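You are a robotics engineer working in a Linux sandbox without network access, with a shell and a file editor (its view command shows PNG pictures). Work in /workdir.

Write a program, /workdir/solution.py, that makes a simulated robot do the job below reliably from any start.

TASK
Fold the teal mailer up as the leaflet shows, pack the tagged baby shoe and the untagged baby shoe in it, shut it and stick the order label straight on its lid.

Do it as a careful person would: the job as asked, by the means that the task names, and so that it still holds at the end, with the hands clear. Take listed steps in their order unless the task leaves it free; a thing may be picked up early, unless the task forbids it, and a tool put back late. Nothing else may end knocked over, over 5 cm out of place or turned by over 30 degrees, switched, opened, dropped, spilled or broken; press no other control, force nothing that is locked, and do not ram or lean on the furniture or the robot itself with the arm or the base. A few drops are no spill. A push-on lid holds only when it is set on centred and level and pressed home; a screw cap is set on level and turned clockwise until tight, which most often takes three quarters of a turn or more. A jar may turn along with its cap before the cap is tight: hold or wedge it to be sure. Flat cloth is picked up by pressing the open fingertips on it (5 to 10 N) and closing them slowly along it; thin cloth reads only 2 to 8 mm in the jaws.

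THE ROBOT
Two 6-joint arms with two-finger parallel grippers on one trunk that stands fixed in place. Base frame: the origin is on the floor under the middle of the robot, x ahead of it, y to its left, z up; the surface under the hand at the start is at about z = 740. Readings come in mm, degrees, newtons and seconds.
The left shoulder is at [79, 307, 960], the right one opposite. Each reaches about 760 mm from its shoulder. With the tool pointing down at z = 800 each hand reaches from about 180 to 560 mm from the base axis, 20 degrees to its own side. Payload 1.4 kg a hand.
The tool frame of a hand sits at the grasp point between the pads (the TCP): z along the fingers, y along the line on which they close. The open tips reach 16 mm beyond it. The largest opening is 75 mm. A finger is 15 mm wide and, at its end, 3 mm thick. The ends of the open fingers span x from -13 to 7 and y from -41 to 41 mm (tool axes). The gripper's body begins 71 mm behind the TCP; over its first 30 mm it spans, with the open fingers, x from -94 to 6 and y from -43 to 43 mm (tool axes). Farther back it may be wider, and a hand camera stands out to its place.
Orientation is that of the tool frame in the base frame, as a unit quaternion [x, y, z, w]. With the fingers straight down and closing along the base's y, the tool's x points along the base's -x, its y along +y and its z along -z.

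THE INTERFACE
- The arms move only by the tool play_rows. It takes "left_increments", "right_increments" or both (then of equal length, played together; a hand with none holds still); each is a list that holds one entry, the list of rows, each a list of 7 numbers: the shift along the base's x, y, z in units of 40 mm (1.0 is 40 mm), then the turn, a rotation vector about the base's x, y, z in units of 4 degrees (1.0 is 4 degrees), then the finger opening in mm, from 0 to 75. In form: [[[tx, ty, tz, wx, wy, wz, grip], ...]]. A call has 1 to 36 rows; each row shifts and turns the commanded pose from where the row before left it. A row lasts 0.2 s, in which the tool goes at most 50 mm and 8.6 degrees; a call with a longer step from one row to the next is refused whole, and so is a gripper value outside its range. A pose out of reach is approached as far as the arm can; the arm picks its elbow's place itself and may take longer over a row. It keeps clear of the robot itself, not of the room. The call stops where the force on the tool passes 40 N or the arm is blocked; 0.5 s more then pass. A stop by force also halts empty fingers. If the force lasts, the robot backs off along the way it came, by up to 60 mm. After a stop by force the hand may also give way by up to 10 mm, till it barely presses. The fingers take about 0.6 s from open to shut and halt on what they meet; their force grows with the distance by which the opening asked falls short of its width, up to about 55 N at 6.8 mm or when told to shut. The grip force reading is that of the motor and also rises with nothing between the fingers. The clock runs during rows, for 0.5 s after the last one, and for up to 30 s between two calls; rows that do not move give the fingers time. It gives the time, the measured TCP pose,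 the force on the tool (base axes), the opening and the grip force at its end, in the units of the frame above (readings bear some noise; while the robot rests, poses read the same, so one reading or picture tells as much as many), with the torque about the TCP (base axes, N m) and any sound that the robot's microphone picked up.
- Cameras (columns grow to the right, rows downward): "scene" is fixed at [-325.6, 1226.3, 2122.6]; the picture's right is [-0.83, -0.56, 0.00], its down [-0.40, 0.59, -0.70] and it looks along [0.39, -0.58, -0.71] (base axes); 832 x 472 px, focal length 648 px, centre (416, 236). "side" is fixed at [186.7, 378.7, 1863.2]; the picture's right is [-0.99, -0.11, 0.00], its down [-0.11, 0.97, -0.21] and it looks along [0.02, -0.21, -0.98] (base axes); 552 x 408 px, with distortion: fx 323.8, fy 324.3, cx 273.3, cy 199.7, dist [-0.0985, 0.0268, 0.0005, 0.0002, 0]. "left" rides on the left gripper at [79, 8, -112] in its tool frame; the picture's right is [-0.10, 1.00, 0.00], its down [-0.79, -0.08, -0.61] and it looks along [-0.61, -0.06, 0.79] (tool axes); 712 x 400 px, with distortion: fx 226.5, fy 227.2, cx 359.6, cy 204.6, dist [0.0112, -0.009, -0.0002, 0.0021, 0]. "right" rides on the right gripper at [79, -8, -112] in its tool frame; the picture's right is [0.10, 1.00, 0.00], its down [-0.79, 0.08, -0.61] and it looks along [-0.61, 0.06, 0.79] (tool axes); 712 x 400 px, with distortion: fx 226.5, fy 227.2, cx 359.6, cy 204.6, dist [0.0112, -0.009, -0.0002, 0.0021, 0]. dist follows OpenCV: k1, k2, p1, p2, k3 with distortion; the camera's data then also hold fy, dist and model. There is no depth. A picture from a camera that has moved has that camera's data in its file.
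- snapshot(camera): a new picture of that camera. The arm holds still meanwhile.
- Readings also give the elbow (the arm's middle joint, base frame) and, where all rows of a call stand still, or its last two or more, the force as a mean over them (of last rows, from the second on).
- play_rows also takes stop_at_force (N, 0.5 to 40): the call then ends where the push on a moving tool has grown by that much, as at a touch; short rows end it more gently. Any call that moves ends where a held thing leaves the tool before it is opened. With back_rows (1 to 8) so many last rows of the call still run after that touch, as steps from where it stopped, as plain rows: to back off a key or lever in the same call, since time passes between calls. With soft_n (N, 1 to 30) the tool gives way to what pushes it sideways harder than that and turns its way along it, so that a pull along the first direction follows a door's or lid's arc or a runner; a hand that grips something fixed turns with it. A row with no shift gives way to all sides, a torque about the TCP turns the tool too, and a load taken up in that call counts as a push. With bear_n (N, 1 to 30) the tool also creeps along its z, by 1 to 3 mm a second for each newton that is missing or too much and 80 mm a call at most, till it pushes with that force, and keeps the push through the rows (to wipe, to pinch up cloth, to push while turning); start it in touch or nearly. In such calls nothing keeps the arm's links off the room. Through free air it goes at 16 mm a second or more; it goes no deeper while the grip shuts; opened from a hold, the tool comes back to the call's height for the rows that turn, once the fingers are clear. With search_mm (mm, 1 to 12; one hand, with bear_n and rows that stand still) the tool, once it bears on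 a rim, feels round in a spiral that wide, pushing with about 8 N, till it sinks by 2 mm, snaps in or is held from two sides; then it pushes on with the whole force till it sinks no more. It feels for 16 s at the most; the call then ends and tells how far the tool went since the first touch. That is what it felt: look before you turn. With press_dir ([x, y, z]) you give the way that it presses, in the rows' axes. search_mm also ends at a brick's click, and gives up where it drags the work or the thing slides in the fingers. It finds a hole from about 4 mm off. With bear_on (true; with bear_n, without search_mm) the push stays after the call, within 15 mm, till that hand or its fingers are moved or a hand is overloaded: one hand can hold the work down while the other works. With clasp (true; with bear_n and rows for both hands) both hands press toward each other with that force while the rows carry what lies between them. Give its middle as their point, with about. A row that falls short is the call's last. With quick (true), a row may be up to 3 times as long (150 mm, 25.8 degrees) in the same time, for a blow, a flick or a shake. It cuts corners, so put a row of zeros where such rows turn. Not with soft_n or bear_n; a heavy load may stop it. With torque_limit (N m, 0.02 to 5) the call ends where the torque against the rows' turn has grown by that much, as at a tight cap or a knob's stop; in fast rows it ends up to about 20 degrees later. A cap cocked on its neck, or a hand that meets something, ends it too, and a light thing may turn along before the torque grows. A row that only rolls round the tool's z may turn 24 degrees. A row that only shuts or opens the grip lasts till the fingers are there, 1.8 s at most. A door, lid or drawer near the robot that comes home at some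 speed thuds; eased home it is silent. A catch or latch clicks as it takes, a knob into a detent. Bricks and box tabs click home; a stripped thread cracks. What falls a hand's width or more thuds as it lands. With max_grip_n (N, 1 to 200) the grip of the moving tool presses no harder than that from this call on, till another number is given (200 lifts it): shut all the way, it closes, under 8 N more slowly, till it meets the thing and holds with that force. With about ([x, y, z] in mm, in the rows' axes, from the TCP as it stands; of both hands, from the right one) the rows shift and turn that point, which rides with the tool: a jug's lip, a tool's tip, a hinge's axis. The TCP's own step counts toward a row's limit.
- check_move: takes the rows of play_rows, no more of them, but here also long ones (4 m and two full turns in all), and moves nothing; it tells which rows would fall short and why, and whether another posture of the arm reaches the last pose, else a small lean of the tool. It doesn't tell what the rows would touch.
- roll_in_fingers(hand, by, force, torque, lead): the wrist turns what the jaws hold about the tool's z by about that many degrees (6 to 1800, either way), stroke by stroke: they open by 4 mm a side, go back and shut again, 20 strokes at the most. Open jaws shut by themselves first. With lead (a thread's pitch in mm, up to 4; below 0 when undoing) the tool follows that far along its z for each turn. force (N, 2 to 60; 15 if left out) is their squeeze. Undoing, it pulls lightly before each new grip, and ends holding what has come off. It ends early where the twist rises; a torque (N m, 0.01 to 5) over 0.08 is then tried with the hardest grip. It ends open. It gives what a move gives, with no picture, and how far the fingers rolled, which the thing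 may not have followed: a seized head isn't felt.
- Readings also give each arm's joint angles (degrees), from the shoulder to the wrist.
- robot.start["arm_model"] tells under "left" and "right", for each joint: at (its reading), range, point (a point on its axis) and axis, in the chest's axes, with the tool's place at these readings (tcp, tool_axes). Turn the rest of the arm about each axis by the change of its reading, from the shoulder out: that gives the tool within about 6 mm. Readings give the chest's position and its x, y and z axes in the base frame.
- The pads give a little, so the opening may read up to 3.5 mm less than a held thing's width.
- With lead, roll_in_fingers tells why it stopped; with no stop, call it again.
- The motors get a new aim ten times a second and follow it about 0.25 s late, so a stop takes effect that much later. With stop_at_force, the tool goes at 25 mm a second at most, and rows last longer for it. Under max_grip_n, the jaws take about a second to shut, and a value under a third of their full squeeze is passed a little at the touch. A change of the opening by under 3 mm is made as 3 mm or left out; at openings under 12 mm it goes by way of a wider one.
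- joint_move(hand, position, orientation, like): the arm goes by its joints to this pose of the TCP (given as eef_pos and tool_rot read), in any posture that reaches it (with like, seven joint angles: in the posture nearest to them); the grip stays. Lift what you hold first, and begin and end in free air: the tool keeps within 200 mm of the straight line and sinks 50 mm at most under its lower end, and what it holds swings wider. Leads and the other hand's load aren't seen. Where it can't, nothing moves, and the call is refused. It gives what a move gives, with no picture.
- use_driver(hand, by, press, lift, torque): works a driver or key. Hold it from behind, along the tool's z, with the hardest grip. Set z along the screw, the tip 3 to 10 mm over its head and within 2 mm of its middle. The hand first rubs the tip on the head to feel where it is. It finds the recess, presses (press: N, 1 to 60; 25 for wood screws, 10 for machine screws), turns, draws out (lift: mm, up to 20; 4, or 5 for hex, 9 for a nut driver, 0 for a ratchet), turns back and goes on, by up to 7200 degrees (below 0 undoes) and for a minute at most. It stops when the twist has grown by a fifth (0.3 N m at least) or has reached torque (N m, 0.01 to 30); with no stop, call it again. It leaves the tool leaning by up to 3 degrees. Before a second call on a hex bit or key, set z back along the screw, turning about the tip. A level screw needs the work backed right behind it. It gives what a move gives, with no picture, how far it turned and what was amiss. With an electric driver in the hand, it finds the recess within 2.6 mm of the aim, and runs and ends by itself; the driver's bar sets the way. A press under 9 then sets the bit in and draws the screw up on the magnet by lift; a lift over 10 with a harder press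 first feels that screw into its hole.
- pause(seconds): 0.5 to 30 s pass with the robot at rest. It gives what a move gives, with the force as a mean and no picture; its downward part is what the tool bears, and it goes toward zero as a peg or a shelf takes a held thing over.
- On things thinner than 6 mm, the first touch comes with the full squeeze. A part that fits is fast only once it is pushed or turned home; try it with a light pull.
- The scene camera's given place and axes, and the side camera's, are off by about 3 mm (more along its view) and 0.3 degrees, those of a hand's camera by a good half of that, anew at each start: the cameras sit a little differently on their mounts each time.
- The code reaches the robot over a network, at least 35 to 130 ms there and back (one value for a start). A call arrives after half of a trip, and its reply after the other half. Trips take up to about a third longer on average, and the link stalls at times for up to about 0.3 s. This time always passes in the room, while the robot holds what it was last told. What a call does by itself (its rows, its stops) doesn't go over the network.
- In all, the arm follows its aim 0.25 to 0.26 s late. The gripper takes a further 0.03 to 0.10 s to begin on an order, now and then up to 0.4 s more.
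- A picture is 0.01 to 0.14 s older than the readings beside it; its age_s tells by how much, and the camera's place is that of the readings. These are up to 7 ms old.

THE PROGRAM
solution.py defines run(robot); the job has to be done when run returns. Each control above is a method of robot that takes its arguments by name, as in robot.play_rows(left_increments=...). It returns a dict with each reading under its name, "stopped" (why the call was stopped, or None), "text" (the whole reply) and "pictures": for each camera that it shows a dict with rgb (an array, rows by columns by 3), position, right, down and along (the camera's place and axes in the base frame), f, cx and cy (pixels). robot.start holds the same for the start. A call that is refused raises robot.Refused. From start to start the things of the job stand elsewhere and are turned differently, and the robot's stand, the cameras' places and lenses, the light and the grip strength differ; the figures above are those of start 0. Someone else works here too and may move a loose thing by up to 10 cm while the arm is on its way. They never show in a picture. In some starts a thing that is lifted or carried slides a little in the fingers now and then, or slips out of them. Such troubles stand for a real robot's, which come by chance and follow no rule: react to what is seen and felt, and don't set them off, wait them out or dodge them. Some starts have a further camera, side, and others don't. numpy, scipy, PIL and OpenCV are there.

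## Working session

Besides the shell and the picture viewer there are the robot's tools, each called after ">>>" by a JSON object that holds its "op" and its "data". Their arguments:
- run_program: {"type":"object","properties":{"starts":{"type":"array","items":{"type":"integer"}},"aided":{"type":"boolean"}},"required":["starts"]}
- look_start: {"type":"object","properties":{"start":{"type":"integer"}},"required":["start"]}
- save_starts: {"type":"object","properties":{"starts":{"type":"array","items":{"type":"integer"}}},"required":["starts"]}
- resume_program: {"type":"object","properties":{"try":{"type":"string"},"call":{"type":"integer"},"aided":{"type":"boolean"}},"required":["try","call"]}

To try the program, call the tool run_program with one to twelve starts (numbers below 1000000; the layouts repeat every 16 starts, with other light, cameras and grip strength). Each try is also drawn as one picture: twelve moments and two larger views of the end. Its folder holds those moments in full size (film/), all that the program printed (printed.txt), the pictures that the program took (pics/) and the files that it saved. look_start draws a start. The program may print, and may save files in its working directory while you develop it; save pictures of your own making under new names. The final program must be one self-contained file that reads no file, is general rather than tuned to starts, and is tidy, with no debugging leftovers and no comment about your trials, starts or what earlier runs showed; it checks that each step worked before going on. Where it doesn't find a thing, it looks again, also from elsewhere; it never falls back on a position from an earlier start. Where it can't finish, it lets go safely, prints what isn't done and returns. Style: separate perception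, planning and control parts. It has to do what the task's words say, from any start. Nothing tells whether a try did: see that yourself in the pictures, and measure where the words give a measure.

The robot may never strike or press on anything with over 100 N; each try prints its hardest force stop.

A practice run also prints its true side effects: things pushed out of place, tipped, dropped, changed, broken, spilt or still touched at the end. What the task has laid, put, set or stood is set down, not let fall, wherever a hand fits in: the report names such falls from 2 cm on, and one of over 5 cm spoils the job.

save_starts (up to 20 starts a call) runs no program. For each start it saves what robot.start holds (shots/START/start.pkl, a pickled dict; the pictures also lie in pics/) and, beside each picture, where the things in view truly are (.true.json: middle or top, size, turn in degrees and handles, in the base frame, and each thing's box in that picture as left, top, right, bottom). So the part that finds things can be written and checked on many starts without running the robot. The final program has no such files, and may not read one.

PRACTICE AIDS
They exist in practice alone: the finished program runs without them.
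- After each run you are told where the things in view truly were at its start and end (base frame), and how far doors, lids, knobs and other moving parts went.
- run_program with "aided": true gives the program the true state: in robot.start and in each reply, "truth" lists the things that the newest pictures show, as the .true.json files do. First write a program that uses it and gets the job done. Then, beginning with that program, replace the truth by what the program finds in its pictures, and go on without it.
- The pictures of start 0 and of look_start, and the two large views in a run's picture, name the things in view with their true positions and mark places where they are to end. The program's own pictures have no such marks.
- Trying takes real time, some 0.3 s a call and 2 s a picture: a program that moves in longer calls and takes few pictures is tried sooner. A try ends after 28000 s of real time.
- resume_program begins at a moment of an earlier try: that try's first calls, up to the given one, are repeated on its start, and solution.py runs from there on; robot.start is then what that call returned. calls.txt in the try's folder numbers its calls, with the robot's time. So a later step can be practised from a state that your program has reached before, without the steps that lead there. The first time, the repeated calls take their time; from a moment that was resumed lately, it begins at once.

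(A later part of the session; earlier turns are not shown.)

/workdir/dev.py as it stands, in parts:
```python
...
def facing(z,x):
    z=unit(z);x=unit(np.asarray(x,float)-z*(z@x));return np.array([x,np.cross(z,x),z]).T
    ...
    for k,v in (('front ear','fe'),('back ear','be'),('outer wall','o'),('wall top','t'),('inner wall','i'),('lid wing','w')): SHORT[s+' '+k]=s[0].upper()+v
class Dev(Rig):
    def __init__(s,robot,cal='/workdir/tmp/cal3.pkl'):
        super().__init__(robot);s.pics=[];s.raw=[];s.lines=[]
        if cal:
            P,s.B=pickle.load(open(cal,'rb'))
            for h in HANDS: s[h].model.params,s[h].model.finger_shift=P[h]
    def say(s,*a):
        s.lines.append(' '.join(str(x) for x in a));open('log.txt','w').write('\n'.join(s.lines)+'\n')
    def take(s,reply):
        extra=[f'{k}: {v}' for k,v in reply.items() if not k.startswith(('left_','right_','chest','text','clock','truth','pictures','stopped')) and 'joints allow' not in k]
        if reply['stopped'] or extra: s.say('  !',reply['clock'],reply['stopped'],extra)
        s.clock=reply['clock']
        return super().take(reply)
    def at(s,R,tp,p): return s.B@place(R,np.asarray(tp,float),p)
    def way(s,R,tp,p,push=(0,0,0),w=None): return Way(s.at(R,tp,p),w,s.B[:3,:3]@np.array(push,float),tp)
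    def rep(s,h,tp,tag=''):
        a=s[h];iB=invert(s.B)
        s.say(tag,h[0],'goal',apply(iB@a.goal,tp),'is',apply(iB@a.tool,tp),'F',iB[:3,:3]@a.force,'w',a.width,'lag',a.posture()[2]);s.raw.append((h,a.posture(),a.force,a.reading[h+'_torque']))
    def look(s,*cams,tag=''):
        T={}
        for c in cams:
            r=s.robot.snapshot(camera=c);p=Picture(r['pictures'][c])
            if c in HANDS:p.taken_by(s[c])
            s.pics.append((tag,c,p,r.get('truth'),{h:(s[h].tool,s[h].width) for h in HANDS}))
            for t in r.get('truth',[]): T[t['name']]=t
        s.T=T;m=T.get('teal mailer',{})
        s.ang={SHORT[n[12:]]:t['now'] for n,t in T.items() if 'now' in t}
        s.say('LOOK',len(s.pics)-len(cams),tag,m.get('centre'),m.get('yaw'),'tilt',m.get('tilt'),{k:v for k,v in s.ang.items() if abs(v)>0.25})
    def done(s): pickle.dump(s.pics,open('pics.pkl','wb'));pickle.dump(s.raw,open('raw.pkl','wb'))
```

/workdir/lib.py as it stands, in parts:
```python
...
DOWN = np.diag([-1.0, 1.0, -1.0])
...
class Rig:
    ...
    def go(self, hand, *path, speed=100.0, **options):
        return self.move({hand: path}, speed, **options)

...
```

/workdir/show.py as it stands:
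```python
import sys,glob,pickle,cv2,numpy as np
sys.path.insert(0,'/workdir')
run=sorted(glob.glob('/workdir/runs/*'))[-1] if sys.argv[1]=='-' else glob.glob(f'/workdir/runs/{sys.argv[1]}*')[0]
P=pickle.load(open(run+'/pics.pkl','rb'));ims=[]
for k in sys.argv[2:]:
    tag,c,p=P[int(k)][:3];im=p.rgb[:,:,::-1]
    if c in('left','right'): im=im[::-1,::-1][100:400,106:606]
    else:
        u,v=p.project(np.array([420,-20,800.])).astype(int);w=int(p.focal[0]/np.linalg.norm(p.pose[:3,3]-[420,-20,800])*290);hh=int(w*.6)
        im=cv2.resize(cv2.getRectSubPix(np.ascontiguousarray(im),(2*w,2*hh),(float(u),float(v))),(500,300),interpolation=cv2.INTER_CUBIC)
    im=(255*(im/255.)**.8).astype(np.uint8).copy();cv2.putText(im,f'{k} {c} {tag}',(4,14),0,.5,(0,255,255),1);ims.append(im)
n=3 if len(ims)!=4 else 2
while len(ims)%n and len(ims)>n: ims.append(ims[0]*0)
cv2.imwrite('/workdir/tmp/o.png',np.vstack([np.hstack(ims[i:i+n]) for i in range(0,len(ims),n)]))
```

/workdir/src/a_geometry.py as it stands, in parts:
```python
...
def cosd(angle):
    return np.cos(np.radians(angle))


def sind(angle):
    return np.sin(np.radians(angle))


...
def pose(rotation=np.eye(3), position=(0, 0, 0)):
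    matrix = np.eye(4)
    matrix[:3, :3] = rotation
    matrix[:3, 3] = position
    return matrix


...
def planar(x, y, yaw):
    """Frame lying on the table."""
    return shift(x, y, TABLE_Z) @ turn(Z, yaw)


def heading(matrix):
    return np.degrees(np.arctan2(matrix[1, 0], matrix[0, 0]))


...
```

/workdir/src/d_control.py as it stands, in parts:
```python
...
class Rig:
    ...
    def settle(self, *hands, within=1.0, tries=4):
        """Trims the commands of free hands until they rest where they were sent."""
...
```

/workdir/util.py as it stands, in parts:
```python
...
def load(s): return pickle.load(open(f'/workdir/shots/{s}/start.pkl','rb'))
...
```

```bash
cd /workdir && cat $(ls -d runs/* | tail -1)/log.txt
```

```text
 l goal [-20.  10.   2.] is [-23.9   6.5   0.1] F [-1.9 -2.5 20.2] w 0.0 lag [ 0.1 -7.1 -3.  -0.3 -6.9  1.4]
TRY 8 3 3
 r goal [215.  -0.  -0.] is [213.6  -0.2  -0.6] F [-0.4 -0.9  4. ] w 74.9 lag [ 0.2 -1.  -0.3  0.8  0.2 -0.2]
 r goal [205.5  -0.   -0. ] is [204.8  -0.5  -0. ] F [3.3 0.4 3.5] w 75.0 lag [-1.3 -1.1  0.   1.2  2.8 -1. ]
 r goal [205.5  -0.   -0. ] is [205.3  -0.7   0.3] F [ 3.4 -0.7  0.2] w 75.0 lag [-1.  -0.3  0.3  0.5  2.1 -0.9]
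LOOK 0  [431.0, -43.0, 741.0] -87.0 tilt 0 {}
 r goal [205.5  -0.    2. ] is [205.1  -0.5   1.6] F [ 2.6  0.9 -1.2] w 75.0 lag [-0.9  0.5  0.   0.3  2.1 -0.9]
LOOK 1  [431.0, -43.0, 741.0] -87.0 tilt 0 {'Ro': 0.5}
 r goal [205.5  -0.    4. ] is [198.   -2.3   2.8] F [-0.1  0.6 -0.6] w 75.0 lag [-0.4  1.2  0.   0.2  1.  -0.7]
LOOK 2  [431.0, -43.0, 741.0] -87.0 tilt 0 {'Ro': 0.3}
TRY 8 4 6
 r goal [215.  -0.  -0.] is [215.7  -1.4  -0.9] F [-0.2 -0.7  4.7] w 74.9 lag [ 0.2 -1.3 -0.6  0.9 -0.1  0.4]
 r goal [205.5  -0.   -0. ] is [203.9  -2.3  -0.5] F [ 7.  -2.   3.3] w 75.0 lag [-1.8 -1.2 -0.2  1.9  5.2 -1.5]
 r goal [205.5  -0.   -0. ] is [204.6  -2.8   0. ] F [ 4.6 -0.2 -0.1] w 75.0 lag [-1.4 -0.4  0.4  0.6  3.3 -1.1]
LOOK 3  [431.0, -43.0, 741.0] -87.0 tilt 0 {'Ro': 0.3}
 r goal [205.5  -0.    2. ] is [204.5  -3.    0.5] F [ 4.1 -0.3 -0.4] w 75.0 lag [-1.4  0.4  0.3  0.2  3.3 -1.1]
LOOK 4  [431.0, -43.0, 741.0] -87.0 tilt 0 {'Ro': 0.8}
 r goal [205.5  -0.    4. ] is [204.5  -2.7   2. ] F [ 4.3 -0.7 -0.8] w 75.0 lag [-1.4  1.1  0.3 -0.1  3.3 -1.2]
LOOK 5  [431.0, -43.0, 741.0] -87.0 tilt 0 {'Ro': 1.3}
 r goal [205.5  -0.    6. ] is [204.6  -2.1   4.1] F [ 4.4  1.9 -1.4] w 75.0 lag [-1.4  1.5  0.1  0.1  3.3 -1.2]
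LOOK 6  [431.0, -43.0, 741.0] -87.0 tilt 0 {'Rt': 0.3, 'Ro': 2.1}
 r goal [205.5  -0.    9. ] is [204.5  -2.9   7.8] F [ 3.3 -0.7  0. ] w 75.0 lag [-1.3  1.4  0.3  0.3  3.4 -1.2]
LOOK 7  [431.0, -43.0, 741.0] -87.0 tilt 0 {'Ri': 1.4, 'Rt': 1.6, 'Ro': 2.6}
 r goal [205.5  -0.   12. ] is [204.1  -2.9  11.2] F [ 3.  -0.1 -1.4] w 75.0 lag [-1.3  1.4  0.4  0.3  3.4 -1.1]
LOOK 8  [431.0, -43.0, 741.0] -87.0 tilt 0 {'Ri': 2.6, 'Rt': 2.8, 'Ro': 2.9}
 r goal [205.5  -0.   16. ] is [203.7  -2.9  14.7] F [ 4.5  0.3 -0.6] w 75.0 lag [-1.2  1.4  0.4  0.3  3.4 -1.2]
LOOK 9  [431.0, -43.0, 741.0] -87.0 tilt 0 {'Ri': 3.5, 'Rt': 3.7, 'Ro': 3.8}
LOOK 10 rel [431.0, -43.0, 741.0] -87.0 tilt 0 {'Ri': 0.8, 'Rt': 0.6}
 l goal [-20. -45.   2.] is [-21.1 -36.5   3.6] F [1.3 3.5 5.1] w 0.0 lag [-1.2 -1.8 -2.1 -3.8 -0.4  0.2]
 l goal [-20. -45.   2.] is [-21.8 -35.1   1.9] F [-0.8  2.2 13.8] w 0.0 lag [-0.7 -3.3 -2.3 -2.3 -4.4  0.8]
LOOK 11  [396.0, -49.0, 741.0] -86.0 tilt 0 {'Rt': 0.6, 'Ri': 0.7}
 r goal [  50. -140.  -12.] is [  53.9 -139.3  -11.5] F [ 0.8 -0.2  2.1] w 75.0 lag [-0.2 -0.1 -0.4  0.4 -0.4  0.5]
 r goal [  50. -113.  -12.] is [  51.7 -112.   -10.7] F [-0.1 -0.1  0. ] w 75.0 lag [ 0.4  0.  -0.   0.7  0.6  0.6]
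LOOK 13  [396.0, -49.0, 741.0] -86.0 tilt 0 {'Rt': 0.6, 'Ri': 0.7}
 r goal [  50.  -109.9    4.1] is [  51.4 -111.3    3.3] F [-0.5 -0.4 -2.2] w 75.0 lag [ 0.5  1.4  0.4 -0.4  0.1  1. ]
LOOK 14 5 [396.0, -49.0, 741.0] -86.0 tilt 0 {'F': 6.5, 'Rt': 0.6}
 r goal [  50.  -108.4   12.4] is [  51.9 -110.6   11.4] F [ 0.1 -0.8 -0.9] w 75.0 lag [ 0.3  1.2  0.6 -0.4 -0.2  0.9]
LOOK 15 15 [396.0, -49.0, 741.0] -86.0 tilt 0 {'Rt': 0.6}
 r goal [  50.  -103.6   24. ] is [  51.  -103.7   24.4] F [-0.4 -0.7 -1.1] w 75.0 lag [ 0.3  1.1  0.5 -0.6 -0.   0.6]
LOOK 16 30 [396.0, -49.0, 741.0] -86.0 tilt 0 {'Rt': 0.6}
 r goal [ 50.  -96.   33.9] is [ 51.2 -94.   35.9] F [-0.4  0.3 -0.6] w 75.0 lag [ 0.3  1.   0.3 -0.6  0.5  0.6]
LOOK 17 45 [396.0, -49.0, 741.0] -86.0 tilt 0 {'Rt': 0.6}
 r goal [ 50.  -86.1  41.5] is [ 52.4 -84.5  42.7] F [-0.4  0.  -0.7] w 75.0 lag [ 0.2  1.1  0.6 -0.9  0.4  0.3]
LOOK 18 60 [396.0, -49.0, 741.0] -86.0 tilt 0 {'Rt': 0.6, 'Ri': 0.7}
```

```bash
cd /workdir && python3 - <<'E'
s=open('/workdir/dev.py').read()
s=s.replace("    def done(s)","""    def resync(s):
        m=s.T['teal mailer'];c=np.array(m['centre'])
        if not hasattr(s,'B0'): s.B0=s.B.copy();t=[t for t in s.robot.start['truth'] if t['name']=='teal mailer'][0];s.c0=np.array(t['centre']);s.y0=t['yaw']
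        s.B=planar(*(s.B0[:3,3]+c-s.c0)[:2],heading(s.B0)+m['yaw']-s.y0)
    def done(s)""")
open('/workdir/dev.py','w').write(s)
E
cat > solution.py <<'E'
import sys
sys.path.insert(0,'/workdir')
from dev import *
def run(robot):
    r=Dev(robot)
    try: exp(r)
    finally: r.done()
def exp(r):
    tip=[0,0,16]
    RH=facing([sind(20),0,-cosd(20)],-Y)
    r.go('right',pose(DOWN,[330,-250,930]),speed=150)
    r.go('left',r.way(RH,tip,[-45,10,60],w=0),speed=150)
    r.go('left',r.at(RH,tip,[-45,10,8]),speed=30);r.settle('left')
    r.go('left',r.way(RH,tip,[-45,10,2],[0,0,-8]),speed=20)
    r.go('left',r.way(RH,tip,[-45,-50,2],[0,-2.5,-8]),speed=20);r.rep('left',tip)
    r.go('left',r.way(RH,tip,[-45,-45,2],[0,0,-20]),speed=20);r.rep('left',tip)
    r.look('right','side');r.resync()
    th=45
    RF=facing([0,sind(th),-cosd(th)],X);tp=[0,37.5,16]
    r.go('right',r.at(RF,tp,[40,-140,60]),speed=100)
    r.go('right',r.at(RF,tp,[40,-140,-14]),speed=50);r.rep('right',tp)
    r.go('right',r.at(RF,tp,[40,-108,-14]),speed=20);r.rep('right',tp);r.look('right')
    def arc(a,rad=38): return r.at(RF,tp,[40,-62-rad*cosd(a),rad*sind(a)])
    for a in (0,15,30,45,20,0,45,60,75,90,60,30,90,110,130,150,110,70,40):
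        r.go('right',arc(a),speed=30);r.rep('right',tp);r.look('right',tag=str(a))
        if a==15 and r.ang.get('F',0)<5: return
    r.take(r.robot.pause(seconds=20));r.look('right','scene',tag='20s')
E
```

```text
(no output)
```

>>> {"op": "run_program", "data": {"starts": [3], "aided": true}}

```text
start 3: the program ran to its end; ended at 26 s after 20 calls; force stops 0; side effects: mailer is still touched; picture: runs/010_start3/film.png
truly, at the start (base frame, mm): teal mailer middle [431.0, -43.0, 741.0], turned -87.0 degrees; tagged baby shoe middle [430.0, 258.0, 761.0], turned 87.0 degrees; teal mailer inside top [435.0, -43.0, 742.0], turned -87.0 degrees; untagged baby shoe middle [610.0, 205.0, 761.0], turned -59.0 degrees; order label middle [542.0, -427.0, 815.0], turned -55.0 degrees; teal mailer right front ear middle [347.0, -159.0, 741.0], turned to -0.0 degrees (shut 90.0, open 0.0); teal mailer left front ear middle [335.0, 63.0, 741.0], turned to -0.0 degrees (shut 90.0, open 0.0); teal mailer right wall top middle [439.0, -189.0, 741.0], turned to 0.0 degrees (shut 90.0, open 0.0); teal mailer right outer wall middle [437.0, -158.0, 741.0], turned to 0.0 degrees (shut 90.0, open 0.0); teal mailer right inner wall middle [440.0, -220.0, 741.0], turned to 0.0 degrees (shut 90.0, open 0.0); teal mailer left wall top middle [423.0, 103.0, 741.0], turned to 0.0 degrees (shut 90.0, open 0.0); teal mailer left inner wall middle [421.0, 134.0, 741.0], turned to 0.0 degrees (shut 90.0, open 0.0); teal mailer left outer wall middle [425.0, 72.0, 741.0], turned to 0.0 degrees (shut 90.0, open 0.0); teal mailer front wall middle [340.0, -48.0, 741.0], turned to 0.0 degrees (shut 90.0, open 0.0); teal mailer right back ear middle [526.0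, -149.0, 741.0], turned to 0.0 degrees (shut 90.0, open 0.0); teal mailer left back ear middle [514.0, 73.0, 741.0], turned to 0.0 degrees (shut 90.0, open 0.0)
truly, at the end (base frame, mm): teal mailer middle [389.0, -50.0, 741.0], turned -84.0 degrees; tagged baby shoe middle [430.0, 258.0, 761.0], turned 87.0 degrees; teal mailer inside top [393.0, -49.0, 742.0], turned -84.0 degrees; untagged baby shoe middle [610.0, 205.0, 761.0], turned -59.0 degrees; order label middle [542.0, -427.0, 815.0], turned -55.0 degrees; teal mailer left outer wall middle [378.0, 65.0, 741.0], turned to 0.0 degrees (shut 90.0, open 0.0); teal mailer front wall middle [299.0, -59.0, 741.0], turned to 0.0 degrees (shut 90.0, open 0.0); teal mailer right front ear middle [311.0, -169.0, 741.0], turned to 0.1 degrees (shut 90.0, open 0.0); teal mailer left wall top middle [375.0, 96.0, 741.0], turned to -0.0 degrees (shut 90.0, open 0.0); teal mailer left back ear middle [467.0, 69.0, 741.0], turned to 0.1 degrees (shut 90.0, open 0.0); teal mailer back wall middle [480.0, -41.0, 741.0], turned to 0.0 degrees (shut 90.0, open 0.0); teal mailer left front ear middle [289.0, 52.0, 741.0], turned to 0.0 degrees (shut 90.0, open 0.0); teal mailer right outer wall middle [400.0, -164.0, 741.0], turned to -0.0 degrees (shut 90.0, open 0.0); teal mailer left inner wall middle [372.0, 127.0, 741.0], turned to -0.0 degrees (shut 90.0, open 0.0); teal mailer right wall top middle [403.0, -195.0, 741.0], turned to 0.0 degrees (shut 90.0, open 0.0); teal mailer right inner wall middle [406.0, -226.0, 741.0], turned to 0.0 degrees (shut 90.0, open 0.0)
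truly, parts that move: teal mailer right front ear turns from 90 (shut) to 0 (open) degrees: -0 at the start, -0 to 0.1 on the way, 0.1 at the end; teal mailer left front ear turns from 90 (shut) to 0 (open) degrees: -0 at the start, -0 to -0 on the way, 0 at the end; teal mailer right wall top turns from 90 (shut) to 0 (open) degrees: 0 at the start, 0 to 0 on the way, 0 at the end; teal mailer right outer wall turns from 90 (shut) to 0 (open) degrees: 0 at the start, 0 to 0 on the way, -0 at the end; teal mailer right inner wall turns from 90 (shut) to 0 (open) degrees: 0 at the start, 0 to 0 on the way, 0 at the end; teal mailer left wall top turns from 90 (shut) to 0 (open) degrees: 0 at the start, 0 to 0 on the way, -0 at the end; teal mailer left inner wall turns from 90 (shut) to 0 (open) degrees: 0 at the start, 0 to 0 on the way, -0 at the end; teal mailer left outer wall turns from 90 (shut) to 0 (open) degrees: 0 at the start, 0 to 0 on the way, 0 at the end
```

```bash
cd /workdir && cat $(ls -d runs/* | tail -1)/log.txt
```

```text
 l goal [-45. -50.   2.] is [-46.5 -43.2   3.4] F [-1.9  3.   8.4] w 0.0 lag [-1.1 -2.  -1.3 -4.1 -0.6  0.2]
 l goal [-45. -45.   2.] is [-47.  -43.6   1.4] F [ 0.6 -1.4 18.6] w 0.0 lag [ 0.2 -6.2 -2.4 -1.5 -6.6  2.3]
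LOOK 0  [389.0, -50.0, 741.0] -84.0 tilt 0 {}
  ! 21.2 None ["right hand out of reach, approached as far as the arm can: row 5 (row 5: the arm would meet the robot's body; short by 9.0 mm and 0.0 degrees)"]
 r goal [  43.4 -142.3   24.7] is [  43.4 -142.3   24.7] F [-0.7  0.2  0.8] w 75.0 lag [0. 0. 0. 0. 0. 0.]
  ! 22.0 None ["right hand out of reach, approached as far as the arm can: row 1 (row 1: the arm would meet the robot's body; short by 6.0 mm and 0.0 degrees)"]
 r goal [  43.9 -141.9   23.7] is [  43.9 -141.9   23.7] F [0.2 0.8 0.8] w 75.0 lag [0. 0. 0. 0. 0. 0.]
LOOK 2  [389.0, -50.0, 741.0] -84.0 tilt 0 {}
 r goal [  40. -100.   -0.] is [ 43.6 -99.    2.4] F [ 0.5 -0.9  2.7] w 74.9 lag [ 0.3 -0.6  1.1 -1.3  1.5 -0.6]
LOOK 3 0 [389.0, -50.0, 741.0] -84.0 tilt 0 {}
 r goal [ 40.  -98.8   9.8] is [  44.4 -100.4    8. ] F [ 0.8 -0.2 -0.8] w 75.0 lag [ 0.3  1.2  1.1 -1.9  0.7 -0.5]
LOOK 4 15 [389.0, -50.0, 741.0] -84.0 tilt 0 {}
```

```bash
cd /workdir && sed -i 's/th=45/th=30/; s/\[40,-140,60\]/[55,-135,60]/; s/\[40,-140,-14\]/[55,-135,-14]/; s/\[40,-108,-14\]/[55,-110,-14]/; s/\[40,-62-rad\*cosd(a),rad\*sind(a)\]/[55,-62-rad*cosd(a),rad*sind(a)-(8 if a<10 else 0)]/; s/rad=38/rad=42/; s/\[-45,-50,2\]/[-45,-45,2]/; s/\[-45,-45,2\],\[0,0,-20\]/[-45,-40,2],[0,0,-20]/' solution.py && grep -n "55,\|th=\|-45" solution.py
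```

```text
12:    r.go('left',r.way(RH,tip,[-45,10,60],w=0),speed=150)
13:    r.go('left',r.at(RH,tip,[-45,10,8]),speed=30);r.settle('left')
14:    r.go('left',r.way(RH,tip,[-45,10,2],[0,0,-8]),speed=20)
15:    r.go('left',r.way(RH,tip,[-45,-45,2],[0,-2.5,-8]),speed=20);r.rep('left',tip)
16:    r.go('left',r.way(RH,tip,[-45,-40,2],[0,0,-20]),speed=20);r.rep('left',tip)
18:    th=30
20:    r.go('right',r.at(RF,tp,[55,-135,60]),speed=100)
21:    r.go('right',r.at(RF,tp,[55,-135,-14]),speed=50);r.rep('right',tp)
22:    r.go('right',r.at(RF,tp,[55,-110,-14]),speed=20);r.rep('right',tp);r.look('right')
23:    def arc(a,rad=42): return r.at(RF,tp,[55,-62-rad*cosd(a),rad*sind(a)-(8 if a<10 else 0)])
```

>>> {"op": "run_program", "data": {"starts": [3], "aided": true}}

```text
start 3: the program ran to its end; ended at 71 s after 57 calls; force stops 0; side effects: mailer is still touched; picture: runs/011_start3/film.png
truly, at the start (base frame, mm): teal mailer middle [431.0, -43.0, 741.0], turned -87.0 degrees; tagged baby shoe middle [430.0, 258.0, 761.0], turned 87.0 degrees; teal mailer inside top [435.0, -43.0, 742.0], turned -87.0 degrees; untagged baby shoe middle [610.0, 205.0, 761.0], turned -59.0 degrees; order label middle [542.0, -427.0, 815.0], turned -55.0 degrees; teal mailer right front ear middle [347.0, -159.0, 741.0], turned to -0.0 degrees (shut 90.0, open 0.0); teal mailer left front ear middle [335.0, 63.0, 741.0], turned to -0.0 degrees (shut 90.0, open 0.0); teal mailer right wall top middle [439.0, -189.0, 741.0], turned to 0.0 degrees (shut 90.0, open 0.0); teal mailer right outer wall middle [437.0, -158.0, 741.0], turned to 0.0 degrees (shut 90.0, open 0.0); teal mailer right inner wall middle [440.0, -220.0, 741.0], turned to 0.0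 degrees (shut 90.0, open 0.0); teal mailer left wall top middle [423.0, 103.0, 741.0], turned to 0.0 degrees (shut 90.0, open 0.0); teal mailer left inner wall middle [421.0, 134.0, 741.0], turned to 0.0 degrees (shut 90.0, open 0.0); teal mailer left outer wall middle [425.0, 72.0, 741.0], turned to 0.0 degrees (shut 90.0, open 0.0); teal mailer front wall middle [340.0, -48.0, 741.0], turned to 0.0 degrees (shut 90.0, open 0.0); teal mailer right back ear middle [526.0, -149.0, 741.0], turned to 0.0 degrees (shut 90.0, open 0.0); teal mailer left back ear middle [514.0, 73.0, 741.0], turned to 0.0 degrees (shut 90.0, open 0.0)
truly, at the end (base frame, mm): teal mailer middle [397.0, -47.0, 741.0], turned -82.0 degrees; tagged baby shoe middle [430.0, 258.0, 761.0], turned 87.0 degrees; teal mailer inside top [401.0, -47.0, 742.0], turned -82.0 degrees; untagged baby shoe middle [610.0, 205.0, 761.0], turned -59.0 degrees; order label middle [542.0, -427.0, 815.0], turned -55.0 degrees; teal mailer left outer wall middle [381.0, 67.0, 741.0], turned to 0.0 degrees (shut 90.0, open 0.0); teal mailer front wall middle [312.0, -59.0, 758.0], turned to 36.9 degrees (shut 90.0, open 0.0); teal mailer right front ear middle [328.0, -168.0, 757.0], turned to -0.0 degrees (shut 90.0, open 0.0); teal mailer left wall top middle [377.0, 98.0, 741.0], turned to 0.0 degrees (shut 90.0, open 0.0); teal mailer left front ear middle [298.0, 51.0, 757.0], turned to 0.0 degrees (shut 90.0, open 0.0); teal mailer left back ear middle [470.0, 75.0, 741.0], turned to 0.0 degrees (shut 90.0, open 0.0); teal mailer back wall middle [487.0, -35.0, 741.0], turned to 0.0 degrees (shut 90.0, open 0.0); teal mailer right outer wall middle [412.0, -161.0, 741.0], turned to 0.4 degrees (shut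 90.0, open 0.0); teal mailer left inner wall middle [373.0, 128.0, 741.0], turned to -0.0 degrees (shut 90.0, open 0.0); teal mailer right wall top middle [416.0, -192.0, 741.0], turned to -0.0 degrees (shut 90.0, open 0.0); teal mailer right inner wall middle [421.0, -223.0, 742.0], turned to -0.0 degrees (shut 90.0, open 0.0)
truly, parts that move: teal mailer right front ear turns from 90 (shut) to 0 (open) degrees: -0 at the start, -0 to -0 on the way, -0 at the end; teal mailer left front ear turns from 90 (shut) to 0 (open) degrees: -0 at the start, -0 to -0 on the way, 0 at the end; teal mailer right wall top turns from 90 (shut) to 0 (open) degrees: 0 at the start, 0 to 0 on the way, -0 at the end; teal mailer right outer wall turns from 90 (shut) to 0 (open) degrees: 0 at the start, 0 to 0.4 on the way, 0.4 at the end; teal mailer right inner wall turns from 90 (shut) to 0 (open) degrees: 0 at the start, 0 to 0 on the way, -0 at the end; teal mailer left wall top turns from 90 (shut) to 0 (open) degrees: 0 at the start, 0 to 0 on the way, 0 at the end; teal mailer left inner wall turns from 90 (shut) to 0 (open) degrees: 0 at the start, 0 to 0 on the way, -0 at the end; teal mailer left outer wall turns from 90 (shut) to 0 (open) degrees: 0 at the start, 0 to 0 on the way, 0 at the end
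```

```bash
cd /workdir && cat $(ls -d runs/* | tail -1)/log.txt
```

```text
 l goal [-45. -45.   2.] is [-47.8 -39.8   3.5] F [0.6 3.6 4.9] w 0.0 lag [-0.9 -1.5 -1.6 -3.5 -0.6  0.4]
 l goal [-45. -40.   2.] is [-49.8 -38.7   1.1] F [-0.1 -2.  18.7] w 0.0 lag [ 0.1 -6.  -2.1 -1.6 -6.6  2.2]
LOOK 0  [392.0, -47.0, 741.0] -85.0 tilt 0 {}
 r goal [  55.  -135.1  -14. ] is [  58.1 -138.9  -15.3] F [-0.5  0.   1. ] w 75.0 lag [-0.  -0.5 -0.6  1.1 -0.4  0.6]
 r goal [  55.  -110.1  -14. ] is [  56.8 -113.2  -16.4] F [-0.7 -0.9  0.3] w 75.0 lag [ 0.6 -0.1  0.4  0.2  0.8  0.7]
LOOK 2  [392.0, -47.0, 741.0] -85.0 tilt 0 {}
 r goal [  55.  -104.1   -8. ] is [  57.8 -113.5  -13.2] F [-0.3 -0.6 -2.2] w 75.0 lag [ 0.5  1.1  0.6  0.3 -0.5  0.7]
LOOK 3 0 [392.0, -47.0, 741.0] -85.0 tilt 0 {'F': 3.4}
 r goal [  55.  -102.6   10.8] is [  58.9 -114.3    3.2] F [-0.3 -2.  -2.6] w 75.0 lag [ 0.5  1.3  1.1  0.  -0.8  0.9]
LOOK 4 15 [392.0, -47.0, 741.0] -85.0 tilt 0 {'F': 13.8}
 r goal [ 55.  -98.4  21. ] is [  59.4 -112.9   12.4] F [-0.  -1.7 -2.8] w 75.0 lag [ 0.6  1.2  1.1  0.6 -1.2  1. ]
LOOK 5 30 [392.0, -47.0, 741.0] -85.0 tilt 0 {'F': 21.3}
 r goal [ 55.  -91.8  29.7] is [  59.4 -109.4   19.9] F [-0.2 -2.  -2.4] w 75.0 lag [ 0.7  1.2  1.1  1.3 -1.7  1.2]
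LOOK 6 45 [392.0, -47.0, 741.0] -84.0 tilt 0 {'F': 29.3}
 r goal [  55.  -101.5   14.3] is [  59.1 -114.7    7.5] F [ 1.3 -0.5  1.1] w 75.0 lag [-0.  -0.2 -0.2  2.  -2.1  0.1]
LOOK 7 20 [392.0, -47.0, 741.0] -84.0 tilt 0 {'F': 16.7}
 r goal [  55.  -104.1   -8. ] is [  57.2 -110.2  -11.3] F [-0.5 -0.3  1. ] w 75.0 lag [-0.1 -0.3 -0.6  1.2 -0.9  0.1]
LOOK 8 0 [392.0, -47.0, 741.0] -84.0 tilt 0 {'F': 9.8}
 r goal [ 55.  -91.8  29.7] is [  59.7 -105.6   21.4] F [-0.3 -2.  -2.5] w 75.0 lag [ 0.7  1.1  1.2  0.4 -0.6  1.3]
LOOK 9 45 [392.0, -47.0, 741.0] -84.0 tilt 0 {'F': 34.0}
 r goal [ 55.  -83.1  36.3] is [  59.8 -101.4   26.6] F [ 0.1 -2.5 -1.7] w 75.0 lag [ 0.7  0.9  1.4  1.2 -1.5  1.4]
LOOK 10 60 [392.0, -47.0, 741.0] -84.0 tilt 0 {'F': 40.2}
 r goal [ 55.  -72.9  40.5] is [ 60.4 -93.2  31.6] F [-0.8 -4.1 -0.9] w 75.0 lag [ 0.9 -0.2  1.6  1.6 -1.4  1.2]
LOOK 11 75 [393.0, -47.0, 741.0] -84.0 tilt 0 {'F': 49.9}
 r goal [ 55.  -62.1  41.9] is [ 62.  -81.4  32.5] F [ 1.8 -3.9  0.7] w 75.0 lag [ 0.6 -0.4  1.4  2.  -1.1  1. ]
LOOK 12 90 [393.0, -47.0, 741.0] -84.0 tilt 0 {'F': 60.9}
 r goal [ 55.  -83.1  36.3] is [ 61.4 -90.6  30.8] F [-1.1  1.4 -2.5] w 75.0 lag [-0.4  0.9 -0.1  1.3 -1.2 -0.6]
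LOOK 13 60 [393.0, -47.0, 741.0] -84.0 tilt 0 {'F': 51.5}
 r goal [ 55.  -98.4  21. ] is [  60.1 -103.1   18.1] F [0.8 0.2 0.3] w 75.0 lag [-0.3 -0.5 -0.3  1.2 -0.8 -0.5]
LOOK 14 30 [393.0, -47.0, 741.0] -84.0 tilt 0 {'F': 34.2}
 r goal [ 55.  -62.1  41.9] is [ 60.3 -79.4  33.2] F [ 1.2 -3.2 -1.1] w 75.0 lag [ 0.7 -0.4  1.5  1.2 -0.9  1. ]
LOOK 15 90 [393.0, -47.0, 741.0] -84.0 tilt 0 {'F': 62.9}
 r goal [ 55.  -47.7  39.4] is [ 61.4 -71.4  27.4] F [ 0.5 -4.5  0.3] w 75.0 lag [ 0.8 -0.1  1.2  3.2 -1.5  1.3]
LOOK 16 110 [393.0, -47.0, 741.0] -84.0 tilt 0 {'F': 71.5}
 r goal [ 55.  -35.1  32.1] is [ 64.3 -65.2  19.2] F [-0.3 -5.1  1.3] w 75.0 lag [ 1.  -0.2  1.5  4.7 -1.4  1.7]
LOOK 17 130 [394.0, -47.0, 741.0] -84.0 tilt 0 {'F': 74.7}
 r goal [ 55.  -25.7  21. ] is [ 67.  -59.4   7. ] F [ 1.1 -5.   1.1] w 75.0 lag [ 0.9 -0.1  1.5  5.6 -1.6  1.3]
LOOK 18 150 [396.0, -47.0, 741.0] -82.0 tilt 0 {'F': 66.5}
 r goal [ 55.  -47.7  39.4] is [ 65.9 -68.2  26. ] F [-0.7 -0.2 -1.5] w 75.0 lag [-0.3  1.5  0.4  2.1 -2.3 -0.1]
LOOK 19 110 [397.0, -47.0, 741.0] -82.0 tilt 0 {'F': 65.7, 'Ro': 0.4}
 r goal [ 55.  -76.4  39.4] is [ 61.8 -84.1  33.9] F [-1.4  0.8 -1.2] w 75.0 lag [-0.3  1.  -0.1  1.1 -0.8 -0.4]
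LOOK 20 70 [397.0, -47.0, 741.0] -82.0 tilt 0 {'F': 54.1, 'Ro': 0.4}
 r goal [ 55.  -94.2  27. ] is [ 57.7 -97.2  25.1] F [-0.9  0.8  1.1] w 75.0 lag [-0.3 -0.5 -0.2  0.4 -0.7 -0.5]
LOOK 21 40 [397.0, -47.0, 741.0] -82.0 tilt 0 {'F': 38.2, 'Ro': 0.4}
LOOK 22 20s [397.0, -47.0, 741.0] -82.0 tilt 0 {'F': 36.9, 'Ro': 0.4}
```

```bash
cd /workdir && head -12 runs/011_start3/calls.txt | cut -c1-200; tail -3 runs/011_start3/calls.txt | cut -c1-200; python3 show.py - 2 6 12 17 21 23
```

```text
1 1.2 s play_rows
2 3.4 s play_rows
3 5.8 s play_rows
4 6.6 s play_rows
5 7.3 s play_rows
6 8.1 s play_rows
7 8.9 s play_rows
8 10.1 s play_rows
9 13.5 s play_rows
10 15.1 s play_rows
11 15.2 s snapshot
12 15.2 s snapshot
55 71.1 s pause
56 71.2 s snapshot
57 71.2 s snapshot
```

View /workdir/tmp/o.png

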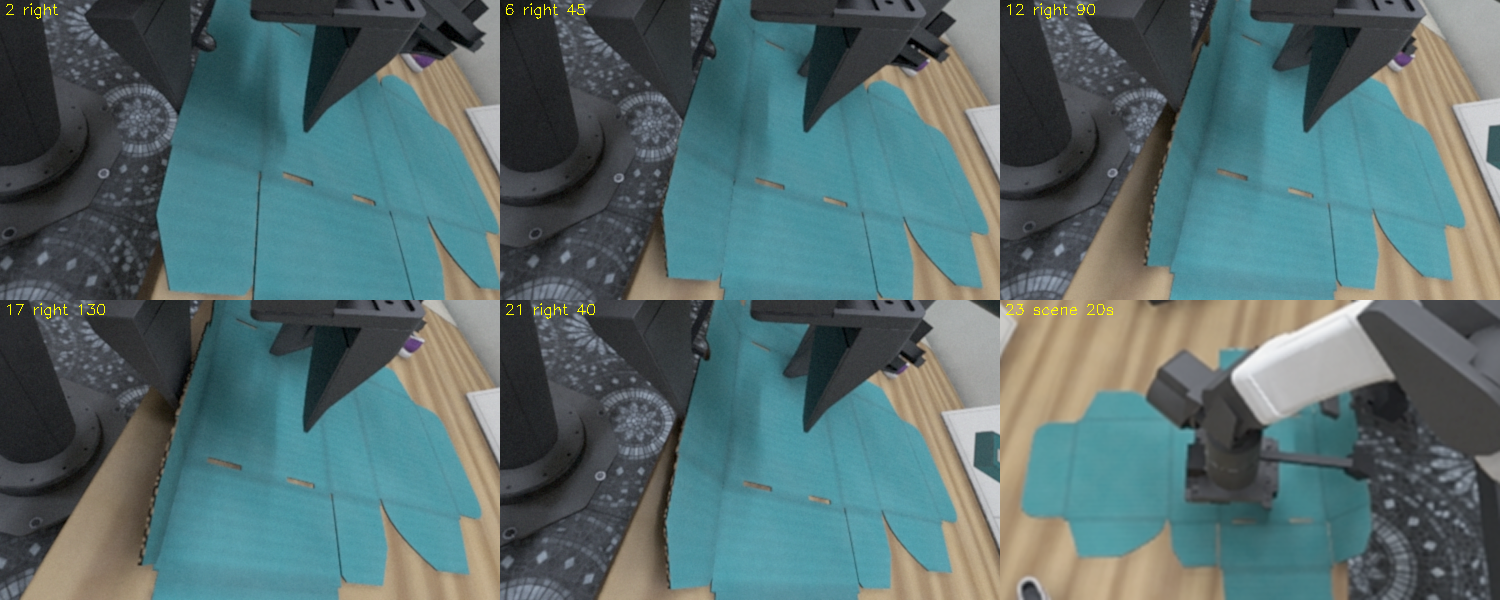

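```bash
cd /workdir && python3 - <<'E'
s=open('/workdir/dev.py').read()
s=s.replace("class Dev(Rig):","""class Counted:
    def __init__(s,robot,n=0): s._r=robot;s.n=n
    def __getattr__(s,k):
        v=getattr(s._r,k)
        if k in('start','Refused'): return v
        def f(**kw):
            s.n+=1
            return v(**kw)
        return f
def resume(robot,run,name):
    import glob
    d,n=pickle.load(open(glob.glob(f'/workdir/runs/{run}*')[0]+f'/ck_{name}.pkl','rb'))
    r=Dev.__new__(Dev);r.__dict__.update(d);r.robot=Counted(robot,n);r.pics=[];r.raw=[];r.lines=[];return r
class Dev(Rig):
    def ck(s,name):
        pickle.dump(({k:v for k,v in s.__dict__.items() if k not in('robot','pics','raw','lines')},s.robot.n),open(f'ck_{name}.pkl','wb'));s.say('CHECKPOINT',name,s.robot.n)""")
s=s.replace("super().__init__(robot);s.pics=[]","super().__init__(Counted(robot));s.start_truth=robot.start.get('truth');s.pics=[]")
s=s.replace("for t in s.robot.start['truth']","for t in s.start_truth")
open('/workdir/dev.py','w').write(s)
E
cat > solution.py <<'E'
import sys
sys.path.insert(0,'/workdir')
from dev import *
def run(robot):
    r=Dev(robot)
    try: exp(r)
    finally: r.done()
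def exp(r):
    tip=[0,0,16]
    RH=facing([sind(20),0,-cosd(20)],-Y)
    r.go('right',pose(DOWN,[330,-250,930]),speed=150)
    r.go('left',r.way(RH,tip,[-45,10,60],w=0),speed=150)
    r.go('left',r.at(RH,tip,[-45,10,8]),speed=30);r.settle('left')
    r.go('left',r.way(RH,tip,[-45,10,2],[0,0,-8]),speed=20)
    r.go('left',r.way(RH,tip,[-45,-45,2],[0,-2.5,-8]),speed=20);r.rep('left',tip)
    r.go('left',r.way(RH,tip,[-45,-40,2],[0,0,-25]),speed=20);r.rep('left',tip)
    r.look('right','side');r.resync()
    th=30
    RF=facing([0,sind(th),-cosd(th)],X);tp=[0,37.5,16]
    r.go('right',r.at(RF,tp,[45,-135,60]),speed=100)
    r.go('right',r.at(RF,tp,[45,-135,-14]),speed=50);r.rep('right',tp)
    r.go('right',r.at(RF,tp,[45,-110,-14]),speed=20);r.rep('right',tp);r.look('right');r.ck('under')
    def arc(a,f,rad=42): return r.way(RF,tp,[45,-62-rad*cosd(a),rad*sind(a)-(12 if a<10 else 0)],f*np.array([0,sind(a),cosd(a)]))
    r.go('right',arc(0,1),arc(15,2),arc(30,2.5),speed=30);r.rep('right',tp);r.look('right',tag='30')
    r.go('right',arc(15,0),r.at(RF,tp,[45,-122,-10]),speed=30);r.rep('right',tp);r.look('right',tag='free')
    r.go('right',arc(0,0),arc(15,0),arc(30,2.5),arc(45,2.5),arc(60,2.5),speed=30);r.rep('right',tp);r.look('right',tag='60')
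    r.go('right',arc(45,0),arc(30,0),r.at(RF,tp,[45,-122,-5]),speed=30);r.rep('right',tp);r.look('right',tag='free')
    r.go('right',arc(15,0),arc(30,0),arc(45,1),arc(60,2.5),arc(75,3),arc(90,3),speed=30);r.rep('right',tp);r.look('right',tag='90')
    r.go('right',arc(75,0),arc(45,0),r.at(RF,tp,[45,-122,5]),speed=30);r.rep('right',tp);r.look('right',tag='free')
    r.go('right',arc(30,0),arc(45,0),arc(60,1),arc(75,2),arc(90,3,48),arc(105,3.5,48),arc(120,3.5,48),speed=30);r.rep('right',tp);r.look('right',tag='120')
    r.go('right',arc(105,0,48),arc(75,0),arc(45,0),r.at(RF,tp,[45,-122,15]),speed=30);r.rep('right',tp);r.look('right',tag='free')
    r.ck('after120')
    r.go('right',arc(45,0),arc(60,0),arc(75,1),arc(90,2,48),arc(105,3,48),arc(120,3.5,48),arc(135,3.5,48),arc(150,3.5,48),speed=30);r.rep('right',tp);r.look('right',tag='150')
    r.go('right',arc(135,0,52),arc(105,0,52),arc(75,0),arc(45,0),r.at(RF,tp,[45,-122,15]),speed=30);r.rep('right',tp);r.look('right',tag='free')
    r.take(r.robot.pause(seconds=20));r.look('right','scene',tag='20s');r.ck('end')
E
```

```text
(no output)
```

>>> {"op": "run_program", "data": {"starts": [3], "aided": true}}

```text
start 3: the program ran to its end; ended at 82 s after 39 calls; force stops 0; side effects: mailer is still touched; picture: runs/012_start3/film.png
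truly, at the start (base frame, mm): teal mailer middle [431.0, -43.0, 741.0], turned -87.0 degrees; tagged baby shoe middle [430.0, 258.0, 761.0], turned 87.0 degrees; teal mailer inside top [435.0, -43.0, 742.0], turned -87.0 degrees; untagged baby shoe middle [610.0, 205.0, 761.0], turned -59.0 degrees; order label middle [542.0, -427.0, 815.0], turned -55.0 degrees; teal mailer right front ear middle [347.0, -159.0, 741.0], turned to -0.0 degrees (shut 90.0, open 0.0); teal mailer left front ear middle [335.0, 63.0, 741.0], turned to -0.0 degrees (shut 90.0, open 0.0); teal mailer right wall top middle [439.0, -189.0, 741.0], turned to 0.0 degrees (shut 90.0, open 0.0); teal mailer right outer wall middle [437.0, -158.0, 741.0], turned to 0.0 degrees (shut 90.0, open 0.0); teal mailer right inner wall middle [440.0, -220.0, 741.0], turned to 0.0 degrees (shut 90.0, open 0.0); teal mailer left wall top middle [423.0, 103.0, 741.0], turned to 0.0 degrees (shut 90.0, open 0.0); teal mailer left inner wall middle [421.0, 134.0, 741.0], turned to 0.0 degrees (shut 90.0, open 0.0); teal mailer left outer wall middle [425.0, 72.0, 741.0], turned to 0.0 degrees (shut 90.0, open 0.0); teal mailer front wall middle [340.0, -48.0, 741.0], turned to 0.0 degrees (shut 90.0, open 0.0); teal mailer right back ear middle [526.0, -149.0, 741.0], turned to 0.0 degrees (shut 90.0, open 0.0); teal mailer left back ear middle [514.0, 73.0, 741.0], turned to 0.0 degrees (shut 90.0, open 0.0)
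truly, at the end (base frame, mm): teal mailer middle [396.0, -48.0, 741.0], turned -85.0 degrees; tagged baby shoe middle [430.0, 258.0, 761.0], turned 87.0 degrees; teal mailer inside top [400.0, -48.0, 742.0], turned -85.0 degrees; untagged baby shoe middle [610.0, 205.0, 761.0], turned -59.0 degrees; order label middle [542.0, -427.0, 815.0], turned -55.0 degrees; teal mailer front wall middle [327.0, -54.0, 769.0], turned to 75.6 degrees (shut 90.0, open 0.0); teal mailer left outer wall middle [386.0, 67.0, 741.0], turned to 0.0 degrees (shut 90.0, open 0.0); teal mailer right front ear middle [336.0, -165.0, 767.0], turned to -2.6 degrees (shut 90.0, open 0.0); teal mailer left front ear middle [317.0, 56.0, 767.0], turned to -2.6 degrees (shut 90.0, open 0.0); teal mailer left wall top middle [383.0, 98.0, 741.0], turned to -0.0 degrees (shut 90.0, open 0.0); teal mailer left back ear middle [476.0, 71.0, 741.0], turned to 0.1 degrees (shut 90.0, open 0.0); teal mailer back wall middle [487.0, -40.0, 741.0], turned to 0.0 degrees (shut 90.0, open 0.0); teal mailer left inner wall middle [381.0, 129.0, 741.0], turned to -0.0 degrees (shut 90.0, open 0.0); teal mailer right outer wall middle [406.0, -162.0, 741.0], turned to -0.0 degrees (shut 90.0, open 0.0); teal mailer right wall top middle [409.0, -194.0, 741.0], turned to 0.0 degrees (shut 90.0, open 0.0); teal mailer right inner wall middle [412.0, -224.0, 741.0], turned to 0.0 degrees (shut 90.0, open 0.0)
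truly, parts that move: teal mailer right front ear turns from 90 (shut) to 0 (open) degrees: -0 at the start, -14.8 to -0 on the way, -2.6 at the end; teal mailer left front ear turns from 90 (shut) to 0 (open) degrees: -0 at the start, -14.8 to -0 on the way, -2.6 at the end; teal mailer right wall top turns from 90 (shut) to 0 (open) degrees: 0 at the start, 0 to 0 on the way, 0 at the end; teal mailer right outer wall turns from 90 (shut) to 0 (open) degrees: 0 at the start, 0 to 0 on the way, -0 at the end; teal mailer right inner wall turns from 90 (shut) to 0 (open) degrees: 0 at the start, 0 to 0 on the way, 0 at the end; teal mailer left wall top turns from 90 (shut) to 0 (open) degrees: 0 at the start, 0 to 0 on the way, -0 at the end; teal mailer left inner wall turns from 90 (shut) to 0 (open) degrees: 0 at the start, 0 to 0 on the way, -0 at the end; teal mailer left outer wall turns from 90 (shut) to 0 (open) degrees: 0 at the start, 0 to 0 on the way, 0 at the end
```

```bash
cd /workdir && cat $(ls -d runs/* | tail -1)/log.txt
```

```text
 l goal [-45. -45.   2.] is [-48.1 -38.3   3.4] F [1.1 4.3 5.3] w 0.0 lag [-1.1 -1.9 -1.7 -4.  -0.7  0.5]
 l goal [-45. -40.   2.] is [-51.1 -37.    0.4] F [-0.2 -1.6 25.1] w 0.0 lag [-0.  -7.8 -3.1 -2.4 -8.7  2.8]
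LOOK 0  [396.0, -48.0, 741.0] -85.0 tilt 0 {}
 r goal [  45.  -135.1  -14. ] is [  48.5 -138.   -15.5] F [0.4 0.3 1.5] w 75.0 lag [-0.1 -0.5 -0.3  0.4 -0.2  0.3]
 r goal [  45.  -110.1  -14. ] is [  46.3 -113.5  -16.4] F [ 1.4 -1.5  1.9] w 75.0 lag [ 0.4 -0.3  0.4  0.3  0.4  0.7]
LOOK 2  [396.0, -48.0, 741.0] -85.0 tilt 0 {}
CHECKPOINT under 16
 r goal [ 45.  -98.4  21. ] is [  46.5 -101.6   18.7] F [-1.3  0.5 -2.1] w 75.0 lag [ 0.3  1.5  0.6  1.8 -1.5  0.8]
LOOK 3 30 [396.0, -48.0, 741.0] -85.0 tilt 0 {'F': 36.3}
 r goal [  45.  -122.1  -10. ] is [  49.1 -125.1  -11.3] F [-0.1  0.2  0.8] w 75.0 lag [-0.4 -0.8 -0.2  0.6 -0.8 -0.4]
LOOK 4 free [396.0, -48.0, 741.0] -85.0 tilt 0 {'F': 14.7}
 r goal [ 45.  -83.1  36.3] is [ 47.1 -83.4  34.1] F [-1.3 -1.2 -3.8] w 75.0 lag [ 0.6  1.6  0.9  1.7 -0.5  0.9]
LOOK 5 60 [396.0, -48.0, 741.0] -85.0 tilt 0 {'F': 59.6}
 r goal [  45.  -122.1   -5. ] is [  47.5 -124.7   -7.5] F [0.1 1.6 1.3] w 75.0 lag [-0.1 -0.2 -0.5  0.5 -0.4 -0.3]
LOOK 6 free [396.0, -48.0, 741.0] -85.0 tilt 0 {'F': 27.2}
 r goal [ 45.  -62.1  42. ] is [ 45.6 -62.   41.2] F [ 0.6 -3.6 -0.5] w 75.0 lag [ 0.7 -0.2  0.9  2.4 -0.6  1.1]
LOOK 7 90 [396.0, -48.0, 741.0] -85.0 tilt 0 {'F': 92.2}
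 r goal [  45.  -122.1    5. ] is [  48.3 -123.2    3. ] F [0.2 0.2 0.5] w 75.0 lag [-0.5 -0.5 -0.4  0.3 -0.7 -0.7]
LOOK 8 free [396.0, -48.0, 741.0] -85.0 tilt 0 {'F': 44.9}
 r goal [ 45.  -38.1  41.5] is [ 45.  -37.2  40.5] F [ 1.5 -3.5  0.5] w 75.0 lag [ 0.5 -0.8  1.1  2.  -0.1  0.7]
LOOK 9 120 [396.0, -48.0, 741.0] -85.0 tilt 0 {'F': 124.1}
 r goal [  45.  -122.1   15. ] is [  47.2 -122.8   14.6] F [-1.4  0.6 -0.3] w 75.0 lag [-0.3  0.  -0.3  0.3 -0.5 -0.6]
LOOK 10 free [396.0, -48.0, 741.0] -85.0 tilt 0 {'F': 62.5}
CHECKPOINT after120 32
 r goal [ 45.  -20.5  24. ] is [ 45.8 -24.2  27.6] F [ 0.2 -3.8  5.1] w 75.0 lag [ 0.7 -2.2  0.6  2.2  0.9  0.4]
LOOK 11 150 [396.0, -48.0, 741.0] -85.0 tilt 0 {'F': 145.5, 'Lfe': -14.8, 'Rfe': -14.8}
 r goal [  45.  -122.1   15. ] is [  49.4 -124.8   13.1] F [-1.4  0.  -0.3] w 75.0 lag [-0.3  0.2 -0.1  0.4 -0.6 -0.8]
LOOK 12 free [396.0, -48.0, 741.0] -85.0 tilt 0 {'F': 75.6, 'Rfe': -2.6, 'Lfe': -2.6}
LOOK 13 20s [396.0, -48.0, 741.0] -85.0 tilt 0 {'F': 75.6, 'Rfe': -2.6, 'Lfe': -2.6}
CHECKPOINT end 39
```

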